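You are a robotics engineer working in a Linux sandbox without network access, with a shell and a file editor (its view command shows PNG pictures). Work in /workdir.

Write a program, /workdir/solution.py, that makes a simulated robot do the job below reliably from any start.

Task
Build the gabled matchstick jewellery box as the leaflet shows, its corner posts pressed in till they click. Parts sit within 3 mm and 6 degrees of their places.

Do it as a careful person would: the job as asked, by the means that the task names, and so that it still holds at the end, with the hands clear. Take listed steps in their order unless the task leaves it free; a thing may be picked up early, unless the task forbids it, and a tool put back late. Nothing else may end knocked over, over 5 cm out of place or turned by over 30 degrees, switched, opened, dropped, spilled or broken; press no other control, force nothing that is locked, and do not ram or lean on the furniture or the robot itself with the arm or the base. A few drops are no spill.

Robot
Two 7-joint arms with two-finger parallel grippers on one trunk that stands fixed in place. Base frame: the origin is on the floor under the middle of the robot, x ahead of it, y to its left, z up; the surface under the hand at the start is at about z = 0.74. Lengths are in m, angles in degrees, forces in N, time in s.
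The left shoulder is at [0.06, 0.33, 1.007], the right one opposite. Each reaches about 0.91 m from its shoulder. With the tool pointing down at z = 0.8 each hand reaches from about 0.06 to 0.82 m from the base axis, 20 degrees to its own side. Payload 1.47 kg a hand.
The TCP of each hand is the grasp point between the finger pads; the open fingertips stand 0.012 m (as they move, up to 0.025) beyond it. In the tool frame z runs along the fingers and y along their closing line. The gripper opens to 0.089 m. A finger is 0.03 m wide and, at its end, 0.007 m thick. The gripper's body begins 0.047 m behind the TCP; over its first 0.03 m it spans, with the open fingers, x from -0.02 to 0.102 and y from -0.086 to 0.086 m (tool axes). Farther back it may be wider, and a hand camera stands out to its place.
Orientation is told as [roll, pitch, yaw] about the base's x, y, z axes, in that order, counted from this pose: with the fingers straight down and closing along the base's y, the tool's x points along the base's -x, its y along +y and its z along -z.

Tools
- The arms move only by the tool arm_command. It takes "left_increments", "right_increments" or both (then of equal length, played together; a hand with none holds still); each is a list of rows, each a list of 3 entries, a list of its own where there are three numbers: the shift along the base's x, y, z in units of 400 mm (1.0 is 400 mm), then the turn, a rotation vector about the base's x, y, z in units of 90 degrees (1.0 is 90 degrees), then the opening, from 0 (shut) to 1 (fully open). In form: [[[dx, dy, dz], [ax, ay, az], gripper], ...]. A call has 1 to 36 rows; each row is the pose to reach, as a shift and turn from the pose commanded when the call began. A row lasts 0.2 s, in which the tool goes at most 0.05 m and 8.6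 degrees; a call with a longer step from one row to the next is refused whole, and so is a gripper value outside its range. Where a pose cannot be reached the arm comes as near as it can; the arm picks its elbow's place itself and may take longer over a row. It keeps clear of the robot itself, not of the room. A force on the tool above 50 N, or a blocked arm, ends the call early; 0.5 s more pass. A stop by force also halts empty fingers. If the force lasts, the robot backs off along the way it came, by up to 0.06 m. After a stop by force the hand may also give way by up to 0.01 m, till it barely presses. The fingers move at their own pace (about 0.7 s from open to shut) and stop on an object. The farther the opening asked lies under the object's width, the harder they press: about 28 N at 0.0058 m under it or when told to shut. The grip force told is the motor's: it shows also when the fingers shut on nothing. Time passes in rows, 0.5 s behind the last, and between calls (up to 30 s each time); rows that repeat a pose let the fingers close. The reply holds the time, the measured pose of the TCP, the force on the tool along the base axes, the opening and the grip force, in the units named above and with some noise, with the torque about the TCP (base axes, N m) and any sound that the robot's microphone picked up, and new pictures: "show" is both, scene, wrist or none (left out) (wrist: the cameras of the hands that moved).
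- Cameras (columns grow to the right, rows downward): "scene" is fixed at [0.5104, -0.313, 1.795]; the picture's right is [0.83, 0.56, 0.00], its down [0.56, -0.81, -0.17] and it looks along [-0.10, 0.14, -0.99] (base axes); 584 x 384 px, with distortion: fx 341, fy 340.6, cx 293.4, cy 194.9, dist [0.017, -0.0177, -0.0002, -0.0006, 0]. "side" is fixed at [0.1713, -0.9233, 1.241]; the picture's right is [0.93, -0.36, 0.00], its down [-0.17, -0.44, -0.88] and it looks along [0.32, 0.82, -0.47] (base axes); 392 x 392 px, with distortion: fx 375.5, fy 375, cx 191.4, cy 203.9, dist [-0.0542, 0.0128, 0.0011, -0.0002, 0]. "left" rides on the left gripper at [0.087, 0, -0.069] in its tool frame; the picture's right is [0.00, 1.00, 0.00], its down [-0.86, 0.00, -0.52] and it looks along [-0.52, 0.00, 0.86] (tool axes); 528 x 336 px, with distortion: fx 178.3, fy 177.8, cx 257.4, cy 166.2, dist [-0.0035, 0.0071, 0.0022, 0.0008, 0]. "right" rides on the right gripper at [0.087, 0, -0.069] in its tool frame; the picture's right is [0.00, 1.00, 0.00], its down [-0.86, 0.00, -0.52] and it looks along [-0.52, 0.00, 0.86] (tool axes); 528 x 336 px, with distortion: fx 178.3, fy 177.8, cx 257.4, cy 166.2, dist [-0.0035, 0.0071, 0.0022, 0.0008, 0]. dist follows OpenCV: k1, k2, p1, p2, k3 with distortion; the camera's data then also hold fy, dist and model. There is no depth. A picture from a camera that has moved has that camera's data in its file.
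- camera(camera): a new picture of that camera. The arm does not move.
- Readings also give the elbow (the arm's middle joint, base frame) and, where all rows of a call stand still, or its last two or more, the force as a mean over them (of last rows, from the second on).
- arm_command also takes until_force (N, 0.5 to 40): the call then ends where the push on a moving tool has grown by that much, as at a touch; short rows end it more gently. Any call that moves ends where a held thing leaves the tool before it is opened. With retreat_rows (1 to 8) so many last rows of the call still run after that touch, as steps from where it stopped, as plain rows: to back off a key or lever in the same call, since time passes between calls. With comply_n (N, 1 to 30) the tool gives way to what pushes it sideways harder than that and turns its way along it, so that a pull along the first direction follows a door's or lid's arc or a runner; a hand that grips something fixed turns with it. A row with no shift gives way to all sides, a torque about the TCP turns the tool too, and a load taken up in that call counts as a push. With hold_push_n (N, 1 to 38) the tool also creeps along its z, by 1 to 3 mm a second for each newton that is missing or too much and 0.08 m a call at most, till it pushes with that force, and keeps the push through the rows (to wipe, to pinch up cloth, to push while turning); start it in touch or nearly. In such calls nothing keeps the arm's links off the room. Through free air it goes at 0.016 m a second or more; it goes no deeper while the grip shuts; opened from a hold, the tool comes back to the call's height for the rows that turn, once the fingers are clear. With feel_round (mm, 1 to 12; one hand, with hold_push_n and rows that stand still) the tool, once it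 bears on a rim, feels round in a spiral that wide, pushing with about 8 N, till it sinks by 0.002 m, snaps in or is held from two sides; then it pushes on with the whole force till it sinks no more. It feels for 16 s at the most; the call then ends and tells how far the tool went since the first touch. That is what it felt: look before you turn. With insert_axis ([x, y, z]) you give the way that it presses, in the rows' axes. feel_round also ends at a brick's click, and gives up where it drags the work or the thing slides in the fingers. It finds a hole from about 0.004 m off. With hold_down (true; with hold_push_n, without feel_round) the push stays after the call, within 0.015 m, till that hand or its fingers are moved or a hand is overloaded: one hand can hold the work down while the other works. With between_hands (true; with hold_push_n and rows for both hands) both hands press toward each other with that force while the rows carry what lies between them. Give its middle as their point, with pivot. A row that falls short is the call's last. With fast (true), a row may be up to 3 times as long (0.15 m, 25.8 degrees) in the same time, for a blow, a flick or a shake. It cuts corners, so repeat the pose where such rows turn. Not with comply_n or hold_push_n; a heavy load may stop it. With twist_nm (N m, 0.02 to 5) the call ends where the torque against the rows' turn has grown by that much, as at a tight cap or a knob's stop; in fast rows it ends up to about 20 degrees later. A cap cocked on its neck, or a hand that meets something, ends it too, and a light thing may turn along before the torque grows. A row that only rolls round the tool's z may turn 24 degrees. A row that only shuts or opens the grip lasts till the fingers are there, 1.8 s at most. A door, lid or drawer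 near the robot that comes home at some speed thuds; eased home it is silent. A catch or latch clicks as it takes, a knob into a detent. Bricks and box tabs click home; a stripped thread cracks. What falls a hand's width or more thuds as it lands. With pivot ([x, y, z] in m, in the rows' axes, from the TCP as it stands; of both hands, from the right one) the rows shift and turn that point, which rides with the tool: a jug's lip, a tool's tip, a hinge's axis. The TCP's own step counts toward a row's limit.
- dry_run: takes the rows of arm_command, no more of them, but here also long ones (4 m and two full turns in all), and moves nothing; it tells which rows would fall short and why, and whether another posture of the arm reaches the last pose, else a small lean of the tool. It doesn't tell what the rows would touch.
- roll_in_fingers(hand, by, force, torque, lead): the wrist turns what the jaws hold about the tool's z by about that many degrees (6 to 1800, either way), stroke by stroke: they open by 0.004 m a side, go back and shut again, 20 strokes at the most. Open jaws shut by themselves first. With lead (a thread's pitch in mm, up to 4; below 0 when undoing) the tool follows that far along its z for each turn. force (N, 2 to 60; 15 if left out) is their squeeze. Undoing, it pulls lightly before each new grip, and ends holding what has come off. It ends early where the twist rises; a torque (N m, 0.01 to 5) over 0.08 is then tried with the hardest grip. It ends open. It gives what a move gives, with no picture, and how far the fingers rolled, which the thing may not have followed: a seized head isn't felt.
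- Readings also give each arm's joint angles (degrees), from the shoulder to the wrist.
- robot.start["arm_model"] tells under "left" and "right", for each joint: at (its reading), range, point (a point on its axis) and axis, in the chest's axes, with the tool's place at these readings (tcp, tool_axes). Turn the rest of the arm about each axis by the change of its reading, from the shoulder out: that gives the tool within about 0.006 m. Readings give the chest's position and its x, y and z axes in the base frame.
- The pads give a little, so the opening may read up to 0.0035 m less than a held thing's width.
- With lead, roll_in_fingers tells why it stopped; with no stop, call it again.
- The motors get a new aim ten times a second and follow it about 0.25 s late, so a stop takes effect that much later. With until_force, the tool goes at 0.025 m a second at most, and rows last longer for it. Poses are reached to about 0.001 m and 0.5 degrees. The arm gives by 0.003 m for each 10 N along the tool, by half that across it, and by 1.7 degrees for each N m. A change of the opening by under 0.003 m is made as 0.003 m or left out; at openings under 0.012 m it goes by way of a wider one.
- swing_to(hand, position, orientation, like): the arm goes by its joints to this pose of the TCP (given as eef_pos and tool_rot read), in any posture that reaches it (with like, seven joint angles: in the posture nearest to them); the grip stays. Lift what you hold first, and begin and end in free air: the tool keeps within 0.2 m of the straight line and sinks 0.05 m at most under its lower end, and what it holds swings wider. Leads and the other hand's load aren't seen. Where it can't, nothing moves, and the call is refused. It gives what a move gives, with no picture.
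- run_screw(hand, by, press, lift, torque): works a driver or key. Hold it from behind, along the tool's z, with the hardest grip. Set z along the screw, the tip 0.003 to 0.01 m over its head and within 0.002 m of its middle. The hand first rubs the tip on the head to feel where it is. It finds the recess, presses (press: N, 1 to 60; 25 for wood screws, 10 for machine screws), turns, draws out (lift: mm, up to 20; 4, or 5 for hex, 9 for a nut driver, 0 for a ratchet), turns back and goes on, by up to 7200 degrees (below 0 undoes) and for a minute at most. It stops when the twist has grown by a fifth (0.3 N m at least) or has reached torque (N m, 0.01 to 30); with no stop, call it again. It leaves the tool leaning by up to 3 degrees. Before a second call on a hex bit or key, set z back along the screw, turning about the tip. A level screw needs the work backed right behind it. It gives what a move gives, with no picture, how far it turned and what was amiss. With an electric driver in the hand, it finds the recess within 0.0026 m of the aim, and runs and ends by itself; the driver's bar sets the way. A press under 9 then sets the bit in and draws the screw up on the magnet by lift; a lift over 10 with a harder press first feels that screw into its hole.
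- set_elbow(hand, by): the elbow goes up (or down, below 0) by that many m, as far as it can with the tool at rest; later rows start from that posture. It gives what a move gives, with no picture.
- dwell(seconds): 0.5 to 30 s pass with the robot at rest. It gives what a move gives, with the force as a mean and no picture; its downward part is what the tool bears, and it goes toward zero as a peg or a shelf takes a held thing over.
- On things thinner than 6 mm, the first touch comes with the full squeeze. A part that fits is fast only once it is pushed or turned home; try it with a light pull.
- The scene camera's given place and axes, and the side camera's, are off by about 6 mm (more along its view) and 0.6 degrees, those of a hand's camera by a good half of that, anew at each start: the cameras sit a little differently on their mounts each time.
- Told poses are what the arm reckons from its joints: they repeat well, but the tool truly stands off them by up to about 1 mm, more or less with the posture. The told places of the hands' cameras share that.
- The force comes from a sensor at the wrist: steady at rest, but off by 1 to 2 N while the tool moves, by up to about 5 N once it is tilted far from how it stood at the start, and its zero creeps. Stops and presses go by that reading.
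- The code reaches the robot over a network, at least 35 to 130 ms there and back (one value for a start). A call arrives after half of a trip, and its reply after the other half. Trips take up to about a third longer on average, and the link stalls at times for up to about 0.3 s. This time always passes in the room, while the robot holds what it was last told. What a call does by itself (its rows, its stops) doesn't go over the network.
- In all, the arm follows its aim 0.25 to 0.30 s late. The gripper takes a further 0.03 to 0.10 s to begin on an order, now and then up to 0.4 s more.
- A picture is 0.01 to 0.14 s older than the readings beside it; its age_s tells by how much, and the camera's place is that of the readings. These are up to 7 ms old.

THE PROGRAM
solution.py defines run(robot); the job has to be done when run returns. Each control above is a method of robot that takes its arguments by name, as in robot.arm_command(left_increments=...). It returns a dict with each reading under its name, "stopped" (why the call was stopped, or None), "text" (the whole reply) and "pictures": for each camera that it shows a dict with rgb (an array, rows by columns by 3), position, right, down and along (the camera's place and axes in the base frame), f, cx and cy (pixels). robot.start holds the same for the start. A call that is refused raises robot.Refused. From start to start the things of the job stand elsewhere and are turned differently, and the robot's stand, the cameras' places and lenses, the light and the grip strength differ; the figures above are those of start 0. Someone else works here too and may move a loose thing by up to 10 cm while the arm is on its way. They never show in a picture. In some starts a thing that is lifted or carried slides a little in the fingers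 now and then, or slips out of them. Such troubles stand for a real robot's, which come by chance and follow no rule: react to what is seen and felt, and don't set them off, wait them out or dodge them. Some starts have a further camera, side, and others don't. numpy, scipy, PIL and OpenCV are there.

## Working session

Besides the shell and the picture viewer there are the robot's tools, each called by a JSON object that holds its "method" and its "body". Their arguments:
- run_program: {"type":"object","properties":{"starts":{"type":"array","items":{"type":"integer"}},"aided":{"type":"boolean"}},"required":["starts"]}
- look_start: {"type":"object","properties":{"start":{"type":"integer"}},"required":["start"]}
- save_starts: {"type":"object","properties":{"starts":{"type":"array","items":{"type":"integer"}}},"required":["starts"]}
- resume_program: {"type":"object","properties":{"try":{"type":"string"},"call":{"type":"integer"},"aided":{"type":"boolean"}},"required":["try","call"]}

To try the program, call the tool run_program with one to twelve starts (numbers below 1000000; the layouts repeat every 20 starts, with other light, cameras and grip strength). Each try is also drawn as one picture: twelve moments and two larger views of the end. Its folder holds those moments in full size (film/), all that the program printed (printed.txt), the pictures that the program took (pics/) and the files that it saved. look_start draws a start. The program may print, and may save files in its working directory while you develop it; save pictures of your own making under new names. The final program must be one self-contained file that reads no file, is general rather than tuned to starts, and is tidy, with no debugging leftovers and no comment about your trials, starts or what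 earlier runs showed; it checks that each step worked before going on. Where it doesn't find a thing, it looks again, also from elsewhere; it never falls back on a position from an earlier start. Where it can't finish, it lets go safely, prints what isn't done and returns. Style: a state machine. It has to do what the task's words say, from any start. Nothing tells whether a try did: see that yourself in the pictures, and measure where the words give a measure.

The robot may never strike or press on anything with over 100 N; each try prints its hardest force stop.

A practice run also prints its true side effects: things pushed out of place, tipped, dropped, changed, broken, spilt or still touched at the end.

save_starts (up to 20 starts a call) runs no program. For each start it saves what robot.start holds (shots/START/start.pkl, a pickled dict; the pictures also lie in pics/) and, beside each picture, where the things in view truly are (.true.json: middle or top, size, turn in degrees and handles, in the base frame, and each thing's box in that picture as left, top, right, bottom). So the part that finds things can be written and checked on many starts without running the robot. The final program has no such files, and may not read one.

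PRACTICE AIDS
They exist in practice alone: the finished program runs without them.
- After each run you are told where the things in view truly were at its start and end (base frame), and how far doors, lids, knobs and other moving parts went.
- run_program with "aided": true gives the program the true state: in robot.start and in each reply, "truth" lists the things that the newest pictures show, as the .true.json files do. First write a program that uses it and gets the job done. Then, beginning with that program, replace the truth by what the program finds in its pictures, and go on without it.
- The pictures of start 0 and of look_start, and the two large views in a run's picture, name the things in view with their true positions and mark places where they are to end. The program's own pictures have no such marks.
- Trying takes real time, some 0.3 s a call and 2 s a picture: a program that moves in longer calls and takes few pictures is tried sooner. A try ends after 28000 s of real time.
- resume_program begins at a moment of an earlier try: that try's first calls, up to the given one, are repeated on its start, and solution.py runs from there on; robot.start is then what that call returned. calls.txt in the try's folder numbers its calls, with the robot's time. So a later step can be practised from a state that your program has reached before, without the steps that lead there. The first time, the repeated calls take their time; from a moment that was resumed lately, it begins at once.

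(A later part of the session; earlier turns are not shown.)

```bash
cd /workdir && cat src/60_builder.py
```

```text
# --------------------------------------------------------------------------
# The state machine.
# --------------------------------------------------------------------------

SEARCH = 0.75 * np.array([(0, 0), (0, 0), (1, 0), (-1, 0), (0, 1), (0, -1), (0, 0), (1, 1), (-1, -1), (1, -1), (-1, 1),
                          (2, 0), (-2, 0), (0, 2), (0, -2)])
CHAMFERED = (POST, DISH, CUSHION)
RACK_DEPTH = 12
MOST_HITCHES, MOST_SURVEYS, MOST_LOOKS = 24, 8, 30


class Job:
    """One part on its way to a seat or, with no seat, to a place where it is put down."""

    def __init__(self, part, plans, seat, carrier):
        self.part, self.plans = part, plans
        self.cost = sum(plan.cost for plan in plans)
        self.watchers, self.clicks = [], 0
        self.head_for(seat, carrier, plans[-1].put, part.kind.stroke if seat else RACK_DEPTH)

    def head_for(self, seat, carrier, frame, stroke):
        self.seat, self.carrier, self.place, self.stroke = seat, carrier, inverse(carrier.pose) @ frame, stroke
        self.attempts = self.hitches = 0

    @property
    def plan(self):
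        return self.plans[0]

    @property
    def hand(self):
        return self.plan.hand

    @property
    def goal(self):
        return self.carrier.pose @ self.place

    @property
    def height(self):
        """How far the held part is above its place."""
        return (carry(self.hand.seen @ self.hand.in_hand, self.part.kind.middle) - carry(self.goal, self.part.kind.middle))[2]


class Builder:
    """Each state is a method that returns the next one."""

    def __init__(self, robot):
        self.world = World(robot)
        self.steps = [list(step) for step in LEAFLET]
        self.job = self.spot = self.stuck = None
        self.banned, self.hints, self.shoved = set(), [], []
        self.hitches = self.surveys = self.looks = 0
        self.board_lost = self.checked = False

    def run(self):
        state = self.survey
        while state:
            try:
                state = state()
            except (Hitch, self.world.robot.Refused) as hitch:
                print(f"Hitch: {hitch}.")
                self.hitches += 1
                self.board_lost |= isinstance(hitch, Lost)
                state = self.recover if self.hitches < MOST_HITCHES else self.give_up

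    def survey(self):
        """Looks over the whole board, from other places each time."""
        world = self.world
        self.surveys += 1
        if self.surveys > MOST_SURVEYS:
            return self.give_up
        world.find_board()
        views = world.tour((-30, 0, 30)[self.surveys % 3])
        self.board_lost = False
        world.take_stock(views, world.board.pose[:3, 3], np.array([225, 530]), range(min(self.surveys, 3)), self.likely())
        return self.survey if world.missing() and self.surveys < 2 else self.choose

    def inspect(self):
        """Looks closely round a spot for the parts that are missing, and whether those on the lid have moved."""
        world = self.world
        self.looks += 1
        if self.looks > MOST_LOOKS:
            return self.give_up
        views = world.close_ups(self.spot)
        for _ in range(2 if views else 0):
            world.take_stock(views, self.spot, np.array([135, 135]), (1, 2), self.likely())
            if not self.unseat(views):
                break
        return self.survey if world.missing() else self.choose

    def likely(self):
        """Where missing parts are looked for first: where they last were, and in the seats that are next."""
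        seats = self.next_seats() if self.world.built else []
        return self.hints + [Part(seat.kind, self.frame_of(seat)) for seat in seats]

    def next_seats(self):
        return next((step for step in self.steps if step), [])

    def unseat(self, views):
        """Takes the first step whose part on the lid has left its seat as undone, and all later ones."""
        world = self.world
        for part in world.built[1:]:
            if part.seat.carrier is BASE or np.linalg.norm((part.middle - self.spot)[:2]) > 135:
                continue
            before = part.pose
            share, count = world.refit(part, views, [before])
            if count > 15 and (share < 0.35 or not self.sits(part, part.seat, 3)):
                print(f"The {part.kind.name} has left its place.")
                undone = [other for other in world.built[1:] if other is part or other.seat.step > part.seat.step]
                for other in undone:
                    world.built.remove(other)
                    self.steps[other.seat.step].append(other.seat)
                self.hints = self.hints + undone
                return True
            part.pose = before
        return False

    def sits(self, part, seat, tolerance):
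        distance, angle = astray(part, self.frame_of(seat))
        return distance < tolerance and angle < 2 * tolerance

    def accept(self, part, seat):
        """Counts a part as built in."""
        if seat.carrier is BASE and part.kind is not LID:
            part.pose = self.frame_of(seat)
        else:
            part.pose = min(part.pose @ part.kind.likes, key=lambda frame: gap(frame, self.frame_of(seat))[1])
        part.seat = seat
        self.world.loose.remove(part)
        self.world.built.append(part)
        self.steps[seat.step].remove(seat)
        self.banned.clear()
        self.job, self.hints = None, []
        return self.choose

    def choose(self):
        """Picks the next part, its seat, the hand and the grip."""
        world, seats = self.world, self.next_seats()
        if not seats:
            return self.finish if self.checked else self.check
        parts = [part for part in world.loose if any(part.kind is seat.kind for seat in seats)]
        if not parts or not world.built:
            return self.survey
        for part, seat in itertools.product(parts, seats):
            if part.vague:
                return self.doubt(part)
            if part.kind is seat.kind and part.kind is not POST and self.sits(part, seat, 2.8):
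                return self.accept(part, seat)
        seats = sorted(seats, key=lambda seat: (seat.kind is CUSHION, -self.frame_of(seat)[0, 3]))
        strays = [part for part in parts if not part.flat or gap(part.pose, world.built[0].pose)[0] < 130]
        strays.sort(key=lambda part: -part.middle[2])
        offers = [[(part, seat) for seat in seats if seat.kind is part.kind] for part in strays]
        offers += [[(part, seat) for part in parts if part.kind is seat.kind and part not in strays] for seat in seats]
        for pairs in filter(None, offers):
            self.job = self.job_for(pairs, direct) or self.detour(pairs)
            if self.job:
                self.job.part.pose = self.job.plan.pick
                self.checked = False
                return self.approach
        self.stuck = strays or parts
        return self.drag

    def doubt(self, part):
        """Forgets where a part lies, so that it is looked for anew."""
        self.world.loose.remove(part)
        self.spot, self.job = part.middle, None
        self.hints = self.hints[-2:] + [part]
        return self.inspect

    def tried_with(self, part):
        """The directions in which it was tried to move a part from where it now lies."""
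        return [way for middle, way in self.shoved if np.linalg.norm(middle - part.middle) < 15]

    def drag(self):
        """Slides a part that cannot be gripped where it lies to where there is more room round it."""
        world = self.world
        self.banned.clear()
        for part in [part for part in self.stuck if len(self.tried_with(part)) % 3 < 2]:
            ways = drags(world.hands, part, world.relief(part, ()), world.board, self.tried_with(part))
            for hand, tools, joints, opening in ways[:6]:
                world.make_way(hand)
                hand.set_opening(opening)
                if world.hover(hand, raised(tools[0], 25), joints):
                    way = unit(tools[:7][-1, :3, 3] - tools[0, :3, 3])
                    TRACE("drags", hand.name, part.kind.name, part.middle, tools[-1, :3, 3] - tools[0, :3, 3], turn_of(tools[-1, :3, :3] @ tools[0, :3, :3].T), tools[0, :3, 2], opening)
                    self.shoved.append((part.middle, way))
                    world.drag(hand, part, tools)
                    return self.doubt(part)
        return self.shove

    def shove(self):
        """Pushes such a part from the side."""
        world = self.world
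        for part in self.stuck:
            ways = shoves(world.hands, part, world.relief(part, ()), world.board, self.tried_with(part))
            for hand, start, end, joints, shift in itertools.islice(ways, 8):
                world.make_way(hand)
                hand.set_opening(0)
                if world.hover(hand, raised(start, 25), joints):
                    TRACE("shove", hand.name, part.kind.name, part.middle, shift, start[:3, 2])
                    self.shoved.append((part.middle, unit(shift)))
                    world.push(hand, part, start, end)
                    return self.doubt(part)
        self.shoved.clear()
        return self.doubt(self.stuck[0])

    def carrier_of(self, seat):
        return next(part for part in self.world.built if part.kind is seat.carrier)

    def frame_of(self, seat):
        return self.carrier_of(seat).pose @ seat.place

    def berths(self, part, seat, spaces):
        relief = self.world.relief(part, spaces)
        return (Berth(part.kind, part.pose, relief, 35, not part.level),
                Berth(part.kind, self.frame_of(seat), relief, part.kind.stroke + 20))

    def job_for(self, pairs, planner):
        """The cheapest job that brings one of these parts to its seat, well away from the leaflet if it can."""
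        for spaces in ((LEAFLET_SPACE,), ()):
            options = [(part, planner(self.world.hands, *self.berths(part, seat, spaces), self.banned), seat)
                       for part, seat in pairs]
            jobs = [Job(part, plans, seat, self.carrier_of(seat)) for part, plans, seat in options if plans]
            if jobs:
                return min(jobs, key=lambda job: job.cost)
        return None

    def detour(self, pairs):
        """A job for a part that lies awkwardly: to be put down on the way, to change hands, or both."""
        jobs = [self.stopover(*pairs[0], direct)]
        if jobs[0] is None or jobs[0].cost > 11:
            jobs.append(self.job_for(pairs[:1], relay))
        return min(filter(None, jobs), key=lambda job: job.cost, default=None) or self.stopover(*pairs[0], relay)

    def stopover(self, part, seat, planner):
        world = self.world
        source, target = self.berths(part, seat, ())
        if not source.rate(world.hands, shortlist([source], 95, 12), 95):
            return None
        for frame in [*world.empty_racks(part), *free_places(part.kind, world.relief(part, (LEAFLET_SPACE, OFF_TABLE)))]:
            stop = Berth(part.kind, frame, source.around, 35)
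            plans = direct(world.hands, source, stop, self.banned)
            if plans and planner(world.hands, stop, target, ()):
                return Job(part, plans, None, world.board)
        return None

    def approach(self):
        """Brings the open fingers over the part and checks that it is still there."""
        world, part, plan, hand = self.world, self.job.part, self.job.plan, self.job.hand
        world.make_way(hand)
        hand.set_opening(plan.pick_opening)
        if not world.hover(hand, standing_off(part, part.pose @ plan.grip), plan.pick_joints):
            self.banned.add(plan.key)
            return self.choose
        views = world.look([hand])[0]
        before, racks = part.pose, world.rack_of(part)
        spread = FLAT / 6 if racks else FLAT / 2 if part.flat else FREE / (4, 4, 20, 4, 4, 4)
        share = confirm(views, [part] + racks, world.scene, spread, (5, 3, 2))
        colours = gain(views, part, world.scene)
        TRACE("pick", views, part, share, before, colours)
        if share + 0.5 * colours > 0.65 and astray(part, before)[0] < 5:
            return self.grasp
        part.pose = before
        return self.grasp if self.looks > 1 and colours > -0.1 else self.doubt(part)

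    def grasp(self):
        """Goes down round the part, closes and lifts it."""
        world, job, part, plan, hand = self.world, self.job, self.job.part, self.job.plan, self.job.hand
        tool = inverse(hand.shift) @ part.pose @ plan.grip
        above = standing_off(part, tool)
        self.banned.add(plan.key)
        if not hand.glide(raised(above, max(hand.aim[2, 3] - above[2, 3] - 3, 0)), above, tool, stride=4.5, rest=1,
                          until_force=7):
            raise Hitch(f"the fingers met something beside the {part.kind.name}")
        hand.hold(part, plan, part.flat and plan.width < BROAD)
        self.banned.remove(plan.key)
        world.loose.remove(part)
        for other in world.loose:
            other.vague |= not other.flat and part.kind.holds(carry(inverse(part.pose) @ other.pose, other.kind.skin), 6).any()
        plan.pick, job.clicks = part.pose, hand.clicks
        hand.glide(pose(upward(part.kind, part.pose) * 16) @ hand.aim, stride=4, until_force=20)
        return self.hand_over if len(job.plans) > 1 else self.carry

    def hand_over(self):
        """Holds the part out for the other hand, which takes it on."""
        world, job, (first, second) = self.world, self.job, self.job.plans
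        giver, taker, part = first.hand, second.hand, job.part
        if not world.travel(giver, first.put @ first.grip, first.put_joints, world.relief()):
            raise Hitch(f"there is no way to hold the {part.kind.name} out")
        giver.shift = taker.shift = np.eye(4)
        part.pose = giver.tool @ giver.in_hand @ inverse(first.put) @ second.pick
        tool = part.pose @ second.grip
        ready = tool @ placed(z=-RELAY_BACK)
        taker.set_opening(second.pick_opening)
        if not world.travel(taker, ready, taker.chain.solve(ready, second.pick_joints)[0][0], world.relief()):
            raise Hitch(f"the other hand cannot get to the {part.kind.name}")
        giver.settle()
        taker.glide(tool @ placed(z=-45), stride=20)
        try:
            if not taker.glide(tool, stride=4.5, rest=1, until_force=5):
                raise Hitch(f"the other hand met the {part.kind.name}")
            taker.hold(part, second, False)
        except Hitch:
            taker.glide(ready, stride=15)
            raise
        job.plans = [second]
        job.clicks = taker.clicks
        giver.let_go(first.put_opening)
        giver.glide(giver.aim @ placed(z=-RELAY_BACK), stride=15)
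        return self.carry

    def carry(self):
        """Takes the part to above its place and brings the other camera there."""
        world, job, hand = self.world, self.job, self.job.hand
        over = raised(job.goal, job.stroke + 10) @ inverse(hand.in_hand)
        if gap(world.cleared(hand, over), hand.tool)[0] > 25:
            world.make_way(hand)
            if not world.hover(hand, over, job.plan.put_joints):
                raise Hitch(f"there is no way over for the {job.part.kind.name}")
        job.watchers = [hand] + [world.other(hand)] * world.watch(hand, job.goal, job.attempts > 0)
        return self.align

    def align(self):
        """Brings the part just over the mouth of its place, a little to one side if it did not go in before."""
        world, job, hand, kind = self.world, self.job, self.job.hand, self.job.part.kind
        for look in range(4):
            world.measure_load(hand, job.watchers, job.carrier, look == 0 and job.attempts % 5 == 1)
            offset = turn(EZ * np.degrees(np.arctan2(*job.carrier.pose[1::-1, 0]))) @ np.r_[SEARCH[job.attempts], 0]
            mouth = pose(offset) @ raised(job.goal, job.stroke + 2.5)
            miss = np.abs(job.part.corners - carry(mouth, kind.corners)).max(0)
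            if miss[:2].max() > 0.35 or miss[2] > 1.5:
                tool = hand.tool_for(mouth)
                if hand.aim[2, 3] > tool[2, 3] + 6:
                    hand.glide(raised(tool, hand.aim[2, 3] - tool[2, 3]))
                    if not hand.glide(raised(tool, 6), stride=4.5, until_force=6):
                        raise Hitch(f"the {kind.name} met something over its place")
                hand.poise(tool)
            if miss.max() < 2.5:
                break
        return self.insert

    def sink(self):
        """Lowers the part, feeling its way at the mouth and near the bottom; True if it rests in its place."""
        job, hand = self.job, self.job.hand
        steps = itertools.chain((4, 2, 3), itertools.repeat(3))
        while job.height > -4:
            before = job.height
            if 12 < before < job.stroke - 5:
                free = hand.lower(before - 4, 4, until_force=8, comply_n=3, rest=1)
            else:
                free = hand.lower(next(steps), 1, rest=1, until_force=8)
            TRACE("insert", hand, job.height)
            if not free or hand.touching or job.height > before - 0.2:
                break
        return job.height < min(max(job.stroke / 2, 2), 15) + 12 * (job.seat is None and job.attempts > 4)

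    def insert(self):
        """Lowers the part into its place; if it sticks, eases it in or lifts it for another attempt."""
        job, hand = self.job, self.job.hand
        hand.tare()
        home = self.sink()
        if job.part.kind in CHAMFERED or job.height < job.stroke - 8:
            for options in (dict(comply_n=3), dict(feel_round=2.5))[:1 + (job.part.kind in CHAMFERED)]:
                if not home:
                    before = job.height
                    hand.bear_down(10, 8, **options)
                    hand.ease()
                    TRACE("insert", hand, job.height)
                    home = job.height < before - 2.5 and self.sink()
        if home:
            return self.release
        hand.withdraw(job.stroke + 4 - job.height + max(hand.force[2], 0) / 2)
        job.attempts += 1
        if job.attempts == len(SEARCH):
            job.hitches = 3
            raise Hitch(f"the {job.part.kind.name} did not go in")
        return self.carry if job.attempts % 6 == 0 else self.align

    def release(self):
        """Lets go and lifts the hand clear."""
        world, job, hand = self.world, self.job, self.job.hand
        hand.ease()
        world.loose.append(job.part)
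        hand.let_go(job.plan.put_opening)
        world.lift_clear(hand)
        if job.seat is None:
            return self.doubt(job.part)
        return self.press if job.part.kind is POST and hand.clicks == job.clicks else self.verify

    def press(self):
        """Presses on the top of the post with the shut fingertips till it clicks."""
        job, hand = self.job, self.job.hand
        tips = gripper(0).tips @ hand.seen[:3, :3].T
        lowest = tips[tips[:, 2] < tips[:, 2].min() + 2.5].mean(0)
        tool = inverse(hand.shift) @ pose(carry(job.goal, EZ * POST.high[2]) - lowest, hand.seen[:3, :3])
        hand.glide(raised(tool, max(hand.aim[2, 3] - tool[2, 3], 15)), opening=0, rest=2)
        hand.tare()
        if not hand.glide(raised(tool, 5), stride=3, rest=1, until_force=5):
            raise Hitch("the post is not in its socket")
        for _ in range(16):
            hand.lower(6 if hand.force[2] < 25 else 3, 1.5, comply_n=3)
            TRACE("press", hand.force, hand.tool[2, 3] - tool[2, 3])
            if hand.clicks > job.clicks or hand.force[2] > 40 or hand.tool[2, 3] < tool[2, 3] - 4:
                break
        self.world.lift_clear(hand)
        if hand.clicks == job.clicks:
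            raise Hitch("the post did not click")
        return self.verify

    def verify(self):
        """Checks that the part sits in its seat."""
        world, job, part = self.world, self.job, self.job.part
        views = world.look(job.watchers)[0]
        share, _ = world.refit(part, views, [job.goal, part.pose, raised(job.goal, 4), raised(job.goal, job.stroke)])
        TRACE("verify", views, part, share, job.goal, 0)
        if part.kind is not POST and (share < 0.3 or not self.sits(part, job.seat, 2.4)):
            raise Hitch(f"the {part.kind.name} does not sit in its place")
        self.looks = 0
        return self.accept(part, job.seat)

    def check(self):
        """Looks the finished box over."""
        self.spot, self.checked = self.carrier_of(LEAFLET[-1][0]).middle, True
        return self.inspect

    def recover(self):
        """After a hitch: goes on with a part that is still held, or puts it back; else looks for it."""
        world, job = self.world, self.job
        for hand in world.hands:
            hand.settle()
            hand.tare()
        if job is None:
            return self.survey
        hand, part = job.hand, job.part
        if hand.holding:
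            job.hitches += 1
            if job.hitches > 2 and job.seat is None:
                return self.abandon
            if job.hitches > 2 or len(job.plans) > 1:
                self.banned.add(job.plan.key)
                job.plan.put_joints, job.plan.put_opening, job.plans = job.plan.pick_joints, job.plan.pick_opening, [job.plan]
                job.head_for(None, world.board, job.plan.pick, RACK_DEPTH)
            world.lift_clear(hand)
            return self.carry
        if hand.load:
            hand.let_go(job.plan.pick_opening)
            world.loose.append(part)
        world.lift_clear(hand)
        if self.board_lost:
            return self.survey
        return self.doubt(part) if part in world.loose else self.choose

    def abandon(self):
        """Sets a held part down on whatever lies beneath it."""
        world, hand, part = self.world, self.job.hand, self.job.part
        hand.lower(hand.tool[2, 3] - TABLE_HEIGHT, 4.5, until_force=4)
        world.loose.append(part)
        hand.let_go(self.job.plan.pick_opening)
        world.lift_clear(hand)
        return self.doubt(part)

    def give_up(self):
        """Lets go safely and tells what is not done."""
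        try:
            if self.job and self.job.hand.holding:
                self.abandon()
            self.finish()
        except (Hitch, self.world.robot.Refused) as hitch:
            print(f"Hitch: {hitch}.")
        print("Not done:", ", ".join(seat.kind.name for step in self.steps for seat in step) or "the last check")

    def finish(self):
        """Takes the hands clear."""
        for hand in self.world.hands:
            self.world.make_way(hand)


def run(robot):
    Builder(robot).run()
```

```bash
cd /workdir && cat src/45_space.py src/47_grasp.py
```

```text
# --------------------------------------------------------------------------
# Free space.
# --------------------------------------------------------------------------

class Relief:
    """Heights of the things on the table, on a grid of 1 mm."""

    ORIGIN, SIZE = np.array([100, -750]), np.array([1000, 1500])

    def __init__(self, bodies, ground=None):
        self.heights = ground.heights.copy() if ground else np.full(self.SIZE, TABLE_HEIGHT, np.float32)
        self.grown = {}
        for body in bodies:
            for solid in body.shape.solids:
                corners = carry(body.pose, solid.corners)[:, :2] - self.ORIGIN
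                first, last = np.clip([corners.min(0), corners.max(0) + 2], 0, self.SIZE).astype(int)
                patch = self.heights[first[0]:last[0], first[1]:last[1]]
                xs, ys = [self.ORIGIN[k] + np.arange(first[k], last[k]) for k in (0, 1)]
                patch[:] = np.maximum(patch, solid.tops(body.pose, xs, ys))

    def heaped(self, rise, least=TABLE_HEIGHT):
        """This relief raised, and filled up to a level."""
        result = Relief([], self)
        np.maximum(self.heights + rise, least, out=result.heights)
        return result

    def levels(self, centre, reach):
        """The heights round a spot that offer the most room to lie on."""
        first, last = np.clip([centre[:2] - reach - self.ORIGIN, centre[:2] + reach - self.ORIGIN], 0, self.SIZE).astype(int)
        heights = self.heights[first[0]:last[0], first[1]:last[1]].ravel()
        levels = [TABLE_HEIGHT, BOARD_HEIGHT]
        for _ in range(4):
            heights = heights[np.abs(heights[:, None] - levels).min(1) > 3.5]
            if len(heights) > 800:
                levels.append(float(np.bincount(np.round(heights).astype(int)).argmax()))
        return levels

    def cells(self, points):
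        index = np.clip((points[..., :2] - self.ORIGIN + 0.5).astype(np.int32), 0, self.SIZE - 1)
        return index[..., 0], index[..., 1]

    @staticmethod
    def room(free):
        """For each cell, how far it is to one that is not free."""
        return cv2.distanceTransform(free.astype(np.uint8), cv2.DIST_L2, 5)

    def flat_room(self):
        """For each cell of the bare mat or table, how far it is to a step."""
        return sum(self.room(np.abs(self.heights - level) < 0.5) for level in (TABLE_HEIGHT, BOARD_HEIGHT))

    def widened(self, margin):
        if margin not in self.grown:
            form = cv2.MORPH_ELLIPSE if margin < 10 else cv2.MORPH_RECT
            self.grown[margin] = cv2.dilate(self.heights, cv2.getStructuringElement(form, (2 * margin + 1,) * 2))
        return self.grown[margin]

    def headroom(self, points, margin):
        """How far each point is above everything that lies within the margin beside it."""
        return points[..., 2] - self.widened(margin)[self.cells(points)]

    def under(self, frames, points, margin):
        """The least headroom of a set of points, at each of many poses."""
        chunks = np.array_split(frames, 1 + len(frames) * len(points) // 300000)
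        return np.concatenate([self.headroom(carry_all(chunk, points), margin).min(1) for chunk in chunks])

    def under_arm(self, chain, joints):
        centres, radii = chain.balls(joints)
        return (self.headroom(centres, 45) - radii).min(1)


def apart(one, other):
    """The least gap between an arm's balls, in each of its postures, and the other arm's in all of theirs."""
    centres = other[0].reshape(-1, 3)
    distances = np.linalg.norm(one[0][:, :, None] - centres, axis=-1)
    return (distances - one[1][:, None] - np.tile(other[1], len(other[0]))).min((1, 2))


def route(hand, other, relief, goal, joints):
    """Poses and postures, over the things and clear of the other arm, between which the arm can swing."""
    chain, outline = hand.chain, hand.outline()
    relief = relief.heaped(0, BOARD_HEIGHT + 30)
    obstacle = other.chain.balls(other.joints, other.width)
    ends, seeds = np.array([hand.tool, goal]), np.array([hand.joints, joints])
    needed = np.maximum(14 - relief.under(ends, outline, 12), 0)
    lifts = sorted(itertools.product((0, 25, 50, 80, 120, 170), repeat=3), key=lambda h: h[0] + h[1] + 1.5 * h[2])
    lifts = np.array(lifts) + np.r_[needed, 0]
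    tops = [np.array([raised(end, h) for h in lifts[:, k]]) for k, end in enumerate(ends)]
    (first, leaves), (last, arrives) = [chain.solve(top, seed) for top, seed in zip(tops, seeds)]
    halfway = np.array([raised(tool, h) for tool, h in zip(chain.forward((first + last) / 2)[0], lifts[:, 2])])
    middle, passes = chain.solve(halfway, (first + last) / 2)
    for k in np.flatnonzero(leaves & arrives & passes):
        stops = [first[k], middle[k], last[k]]
        path = np.vstack([np.linspace(a, b, int(np.abs(b - a).max() / 1.5) + 2) for a, b in zip(stops, stops[1:])])
        whole = np.vstack([np.linspace(seeds[0], first[k], 4)[1:], path[::3], np.linspace(last[k], seeds[1], 4)])
        if (chain.room(np.array(stops)).min() > 0 and relief.under(chain.forward(path)[0], outline, 12).min() > 10
                and relief.under_arm(chain, path).min() > 0
                and apart(chain.balls(whole, hand.width), obstacle).min() > 0):
            direct = lifts[k, 2] == 0 and np.abs(last[k] - first[k]).max() < 70
            return [(tops[0][k], first[k])] + [(halfway[k], middle[k])] * (not direct) + [(tops[1][k], last[k])]
    return None


# --------------------------------------------------------------------------
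# Choosing a grip that works both where a part lies and where it is to go.
# --------------------------------------------------------------------------

BROAD, RUN_IN = 52, 42


class Grips:
    """The ways to take a kind of part: tool poses in its frame, with their widths and costs."""

    def __init__(self, kind):
        entries = []
        for number, (axis, region, aim, frame) in enumerate(kind.pinches):
            closing, one, two = np.roll(np.eye(3), -axis, 0)
            width = np.ptp(region.corners[:, axis])
            depths = np.arange(-3, 12, 0.75) if width > BROAD else np.arange(-6, 25, 1.5)
            shifts = np.array(list(itertools.product(range(-12, 13, 3), depths)))
            face = aim + np.mgrid[-45:45, -45:45].reshape(2, -1).T @ np.array([one, two])
            face = face[region.holds(face)] - aim
            ample = min(len(face), 350 if width > BROAD else 600)
            off_centre = np.linalg.norm((np.array(aim) - kind.pinches[0][2])[:2])
            for angle, flip in itertools.product(range(0, 360, 10), (1, -1)):
                along = turn(closing * angle) @ one
                axes = np.column_stack([np.cross(flip * closing, along), flip * closing, along])
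                across, depth = (face @ axes)[:, ::2].T[:, None] - shifts.T[:, :, None]
                pad = (np.abs(across) < 14.5) & (depth < -0.5) & (depth > -33)
                area = pad.sum(1)
                drift = np.linalg.norm(pad @ face / np.maximum(area, 1)[:, None], axis=1)
                cost = 4 * np.log(ample / np.clip(area, 1, ample)) + drift / 6
                cost += np.abs(shifts[:, 0]) / 20 + off_centre / 20 + 4 * (width > BROAD)
                for k in np.flatnonzero(area > 0.16 * ample):
                    tool = frame @ pose(aim + axes @ (shifts[k, 0], 0, shifts[k, 1] - gripper(width).tip), axes)
                    entries.append((cost[k], tool, width, number * 1000 + (angle + 1) * flip))
        entries.sort(key=lambda entry: entry[0])
        columns = [np.array(column) for column in zip(*entries)]
        free = by_width(columns[2], lambda rows, width: ~kind.holds(
            carry_all(columns[1][rows], gripper(width + 3.5).tips), 1.0).any(1))
        self.costs, self.tools, self.widths, self.groups = [column[free] for column in columns]


grips_of = functools.cache(Grips)


def by_width(widths, test):
    """Runs a test on the rows of each width in turn."""
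    passed = np.zeros(len(widths), bool)
    for width in np.unique(widths):
        passed[widths == width] = test(widths == width, width)
    return passed


def upward(kind, frame):
    """The way out for a part at this pose: square to the side that it rests on."""
    ways = np.vstack([(frame @ kind.likes)[:, :3, :3] @ rest[2] for rest in kind.rests])
    best = ways[ways[:, 2].argmax()]
    return best if 0.75 < best[2] < 0.998 else EZ


def standing_off(part, tool):
    """The pose from which the gripper makes its way in to the part."""
    return raised(tool, 25) if part.level else tool @ placed(z=-RUN_IN)


class Berth:
    """A part at a pose among the other things: which grips leave room for the gripper there, and reach it.

    The gripper comes straight down or, to a part that is tilted, in along its fingers.
    """

    PLAYS = (16, 11, 7)

    def __init__(self, kind, frame, relief, lift, tilted=False):
        self.kind, self.grips, self.frames = kind, grips_of(kind), frame @ kind.likes
        self.around, self.alone, self.lift, self.tilted = relief, Relief([Body(kind, frame)]), lift, tilted
        self.leans = np.degrees(np.arccos(np.clip(-self.frames[:, 2, :3] @ self.grips.tools[:, :3, 2].T, -1, 1)))
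        self.usable = (self.leans < 95) & (tilted | (np.abs(self.frames[:, 2, :3] @ self.grips.tools[:, :3, 1].T) < 0.32))
        like, grip = np.nonzero(self.usable)
        tools = self.frames[like] @ self.grips.tools[grip]
        self.usable[like, grip] = by_width(self.grips.widths[grip], lambda rows, width: (
            (relief.under(tools[rows], gripper(width + 1).tips, 1) > (0 if width > BROAD else 1.2))
            & self.clear(tools[rows], gripper(width + 8).tips, 2, 1.2)))

    def clear(self, tools, points, margin, headroom):
        """At which tool poses these points of the gripper stay clear, there and on the way there."""
        good = self.alone.under(tools @ placed(z=-RUN_IN * self.tilted), points, margin) > headroom
        for back in np.linspace(0, RUN_IN, 4) if self.tilted else (0,):
            good[good] = self.around.under(tools[good], points - back * EZ, margin) > headroom
            if self.tilted:
                local = carry_all(inverse(self.frames[0]) @ tools[good], points - back * EZ)
                good[good] = ~self.kind.holds(local, margin).any(1)
        return good

    def play(self, tools, widths):
        """How much wider than the part the fingers can be opened at each pose; 0 where they do not fit."""
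        plays = np.zeros(len(tools))
        for play in self.PLAYS:
            todo = np.flatnonzero(plays == 0)
            plays[todo] = play * by_width(widths[todo], lambda rows, width: (
                self.clear(tools[todo[rows]], gripper(width + play).fingers, 2, 1)
                & self.clear(tools[todo[rows]], gripper(width + play).bulk, 6, 3)))
        return plays

    def rate(self, hands, chosen, max_lean):
        """For each hand and grip, the cheapest way there: cost, pose of the part, joints and opening."""
        like, grip = np.nonzero(self.usable[:, chosen] & (self.leans[:, chosen] < max_lean))
        grip = chosen[grip]
        tools = self.frames[like] @ self.grips.tools[grip]
        plays = self.play(tools, self.grips.widths[grip])
        costs = (self.leans[like, grip] / 35) ** 2 + (self.PLAYS[0] - plays) / 10
        ways = {}
        for hand in hands:
            wrists = np.linalg.norm(tools[:, :3, 3] - 250 * tools[:, :3, 2] - hand.chain.shoulder, axis=1)
            rows = np.flatnonzero((plays > 0) & (wrists < 760))
            if not len(rows):
                continue
            joints, good = hand.chain.solve(tools[rows])
            lifted, rises = hand.chain.solve(raised(tools[rows], self.lift), joints, 8)
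            room = np.minimum(hand.chain.room(joints), hand.chain.room(lifted))
            good &= rises & (room > 3) & (self.around.under_arm(hand.chain, joints) > 0)
            totals = costs[rows] + (np.maximum(30 - room, 0) / 14) ** 2
            for k in sorted(np.flatnonzero(good), key=lambda k: -totals[k]):
                row = rows[k]
                ways[hand, grip[row]] = (totals[k], self.frames[like[row]], joints[k],
                                         self.grips.widths[grip[row]] + plays[row])
        return ways


class Plan:
    """A hand and a grip, with the part's pose, the joints and the opening at both ends."""

    def __init__(self, hand, grips, index, here, there):
        self.hand, self.grip, self.width = hand, grips.tools[index], grips.widths[index]
        self.key = (hand.name, grips.groups[index])
        self.cost = grips.costs[index] + here[0] + there[0] + np.abs(here[2] - there[2]).max() / 300
        self.pick, self.pick_joints, self.pick_opening = here[1:]
        self.put, self.put_joints, self.put_opening = there[1:]


def shortlist(berths, max_lean, tries):
    """Of the grips that may suit all these berths, a few from each direction."""
    groups = berths[0].grips.groups
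    chosen = np.flatnonzero(np.all([(b.usable & (b.leans < max_lean)).any(0) for b in berths], 0))
    ranks = np.zeros(len(chosen), int)
    for group in np.unique(groups[chosen]):
        rows = groups[chosen] == group
        ranks[rows] = np.arange(rows.sum())
    return chosen[np.isin(ranks, np.arange(tries) * np.arange(2, tries + 2))]


def direct(hands, source, target, banned):
    """The cheapest plan by which one hand takes a part from one berth to another, in a list, or None."""
    for max_lean, tries, enough in ((22, 3, 5), (52, 4, 8), (95, 12, np.inf)):
        here = source.rate(hands, shortlist((source, target), max_lean, tries), max_lean)
        there = target.rate({hand for hand, _ in here}, np.array(sorted({grip for _, grip in here}), int), max_lean)
        plans = [Plan(hand, source.grips, grip, here[hand, grip], there[hand, grip])
                 for hand, grip in there if (hand, grip) in here]
        best = min((plan for plan in plans if plan.key not in banned), key=lambda plan: plan.cost, default=None)
        if best and best.cost < enough:
            return [best]
    return None


RELAY_PLAY, RELAY_BACK = 18, 140


def stays_clear(tools, width, shape, margin):
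    """At which poses an open gripper can come in along its fingers without touching the shape."""
    points = np.vstack([gripper(width + RELAY_PLAY).fingers[::3], gripper(width + RELAY_PLAY).bulk[::2]])
    sweep = np.vstack([points - back * EZ for back in (0, 12, 30, 60)])
    return ~shape.holds(carry_all(tools, sweep), margin).any(1)


def meeting(hands, tools, relief):
    """A pose of a part in the air where both hands reach their grips on it, and their joints; or None."""
    rotations = Rotation.random(1500, random_state=0).as_matrix()
    ease = sum(rotations @ tool[:3, 2] @ unit(np.array([0.35, -0.65 * hand.side, -0.65]))
               for hand, tool in zip(hands, tools))
    middle = np.mean([tool[:3, 3] for tool in tools], 0)
    frames = np.array([pose((x, 0, z) - rotation @ middle, rotation) for z in (900, 980, 1050)
                       for rotation in rotations[np.argsort(-ease)[:40]] for x in (400, 480)])
    good, near, far = np.ones(len(frames), bool), [], []
    for hand, tool in zip(hands, tools):
        joints, reached = hand.chain.solve(frames @ tool)
        drawn, leaves = hand.chain.solve(frames @ tool @ placed(z=-RELAY_BACK), joints, 12)
        good &= reached & leaves & (np.minimum(hand.chain.room(joints), hand.chain.room(drawn)) > 6)
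        good &= (relief.under(frames @ tool, gripper(60).bulk, 12) > 50) & (relief.under_arm(hand.chain, joints) > 0)
        near.append(joints)
        far.append(drawn)
    for k in np.flatnonzero(good):
        close, away = [[hand.chain.balls(q[k], 60) for hand, q in zip(hands, postures)] for postures in (near, far)]
        arms = [hand.chain.balls(joints[k]) for hand, joints in zip(hands, near)]
        if all(apart(arms[a], close[b]) > 0 and apart(away[a], close[b]) > 10 for a, b in ((0, 1), (1, 0))):
            return frames[k], near[0][k], near[1][k]
    return None


def cheapest(ways, grips, count):
    """The hands and grips of the cheapest ways, no more than two from one direction."""
    chosen = {}
    for hand, grip in sorted(ways, key=lambda key: ways[key][0] + grips.costs[key[1]]):
        chosen.setdefault((hand, grips.groups[grip]), []).append((hand, grip))
    return [key for keys in chosen.values() for key in keys[:2]][:count]


def relay(hands, source, target, banned):
    """Two plans: one hand picks the part up and holds it out, the other takes it on; or None."""
    kind, grips = source.kind, source.grips
    here, there = [berth.rate(hands, shortlist([berth], 60, 6), 60) for berth in (source, target)]
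    takers = [(hand, grip) for hand, grip in cheapest(there, grips, 120)
              if stays_clear(grips.tools[grip][None], grips.widths[grip], kind, 0)[0]]
    pairs = []
    for giver, first in cheapest(here, grips, 40):
        seconds = np.array([grip for hand, grip in takers if hand is not giver], int)
        if (giver.name, grips.groups[first]) in banned or not len(seconds):
            continue
        taker = hands[giver is hands[0]]
        grip, width = grips.tools[first], grips.widths[first]
        for like in kind.likes[::1 + len(kind.likes) // 5] if stays_clear(grip[None], width, kind, 0)[0] else ():
            tools = inverse(grip) @ like @ grips.tools[seconds]
            free = by_width(grips.widths[seconds], lambda rows, other: stays_clear(
                tools[rows], other, gripper(width + RELAY_PLAY / 2), 6))
            pairs += [(here[giver, first][0] + there[taker, second][0] + grips.costs[[first, second]].sum(),
                       giver, taker, first, second, like) for second in seconds[free]]
    for _, giver, taker, first, second, like in sorted(pairs, key=lambda pair: pair[0])[:90:3]:
        met = meeting((giver, taker), (grips.tools[first], like @ grips.tools[second]), source.around)
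        if met:
            held_out = (0, met[0], met[1], grips.widths[first] + RELAY_PLAY)
            taken = (0, met[0] @ like, met[2], grips.widths[second] + RELAY_PLAY)
            return [Plan(giver, grips, first, here[giver, first], held_out),
                    Plan(taker, grips, second, taken, there[taker, second])]
    return None


def free_places(kind, relief):
    """Poses in which a part could be put down on the mat or the table, the usual way up first."""
    radius = np.linalg.norm(kind.high - kind.low) / 2
    room = relief.flat_room()
    cells = np.argwhere(room[::10, ::10] > 0.55 * radius) * 10
    merit = 8 * np.minimum(room[tuple(cells.T)] - radius, 40) - np.linalg.norm(cells + Relief.ORIGIN - (450, 0), axis=1)
    for _ in range(3 if len(cells) else 0):
        cell = cells[merit.argmax()]
        merit[np.linalg.norm(cells - cell, axis=1) < 120] = -np.inf
        for rest, yaw in itertools.product(kind.rests[kind.rack is not None:], (0, 90, 180, 270, 45, 135, 225, 315)):
            rotation = turn(EZ * yaw) @ rest
            height = relief.heights[tuple(cell)] - (kind.corners @ rotation[2]).min()
            frame = pose(np.r_[cell + Relief.ORIGIN - rotation[:2] @ kind.middle, height], rotation)
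            if relief.under(frame[None], kind.skin, 6)[0] > -0.5:
                yield frame
```

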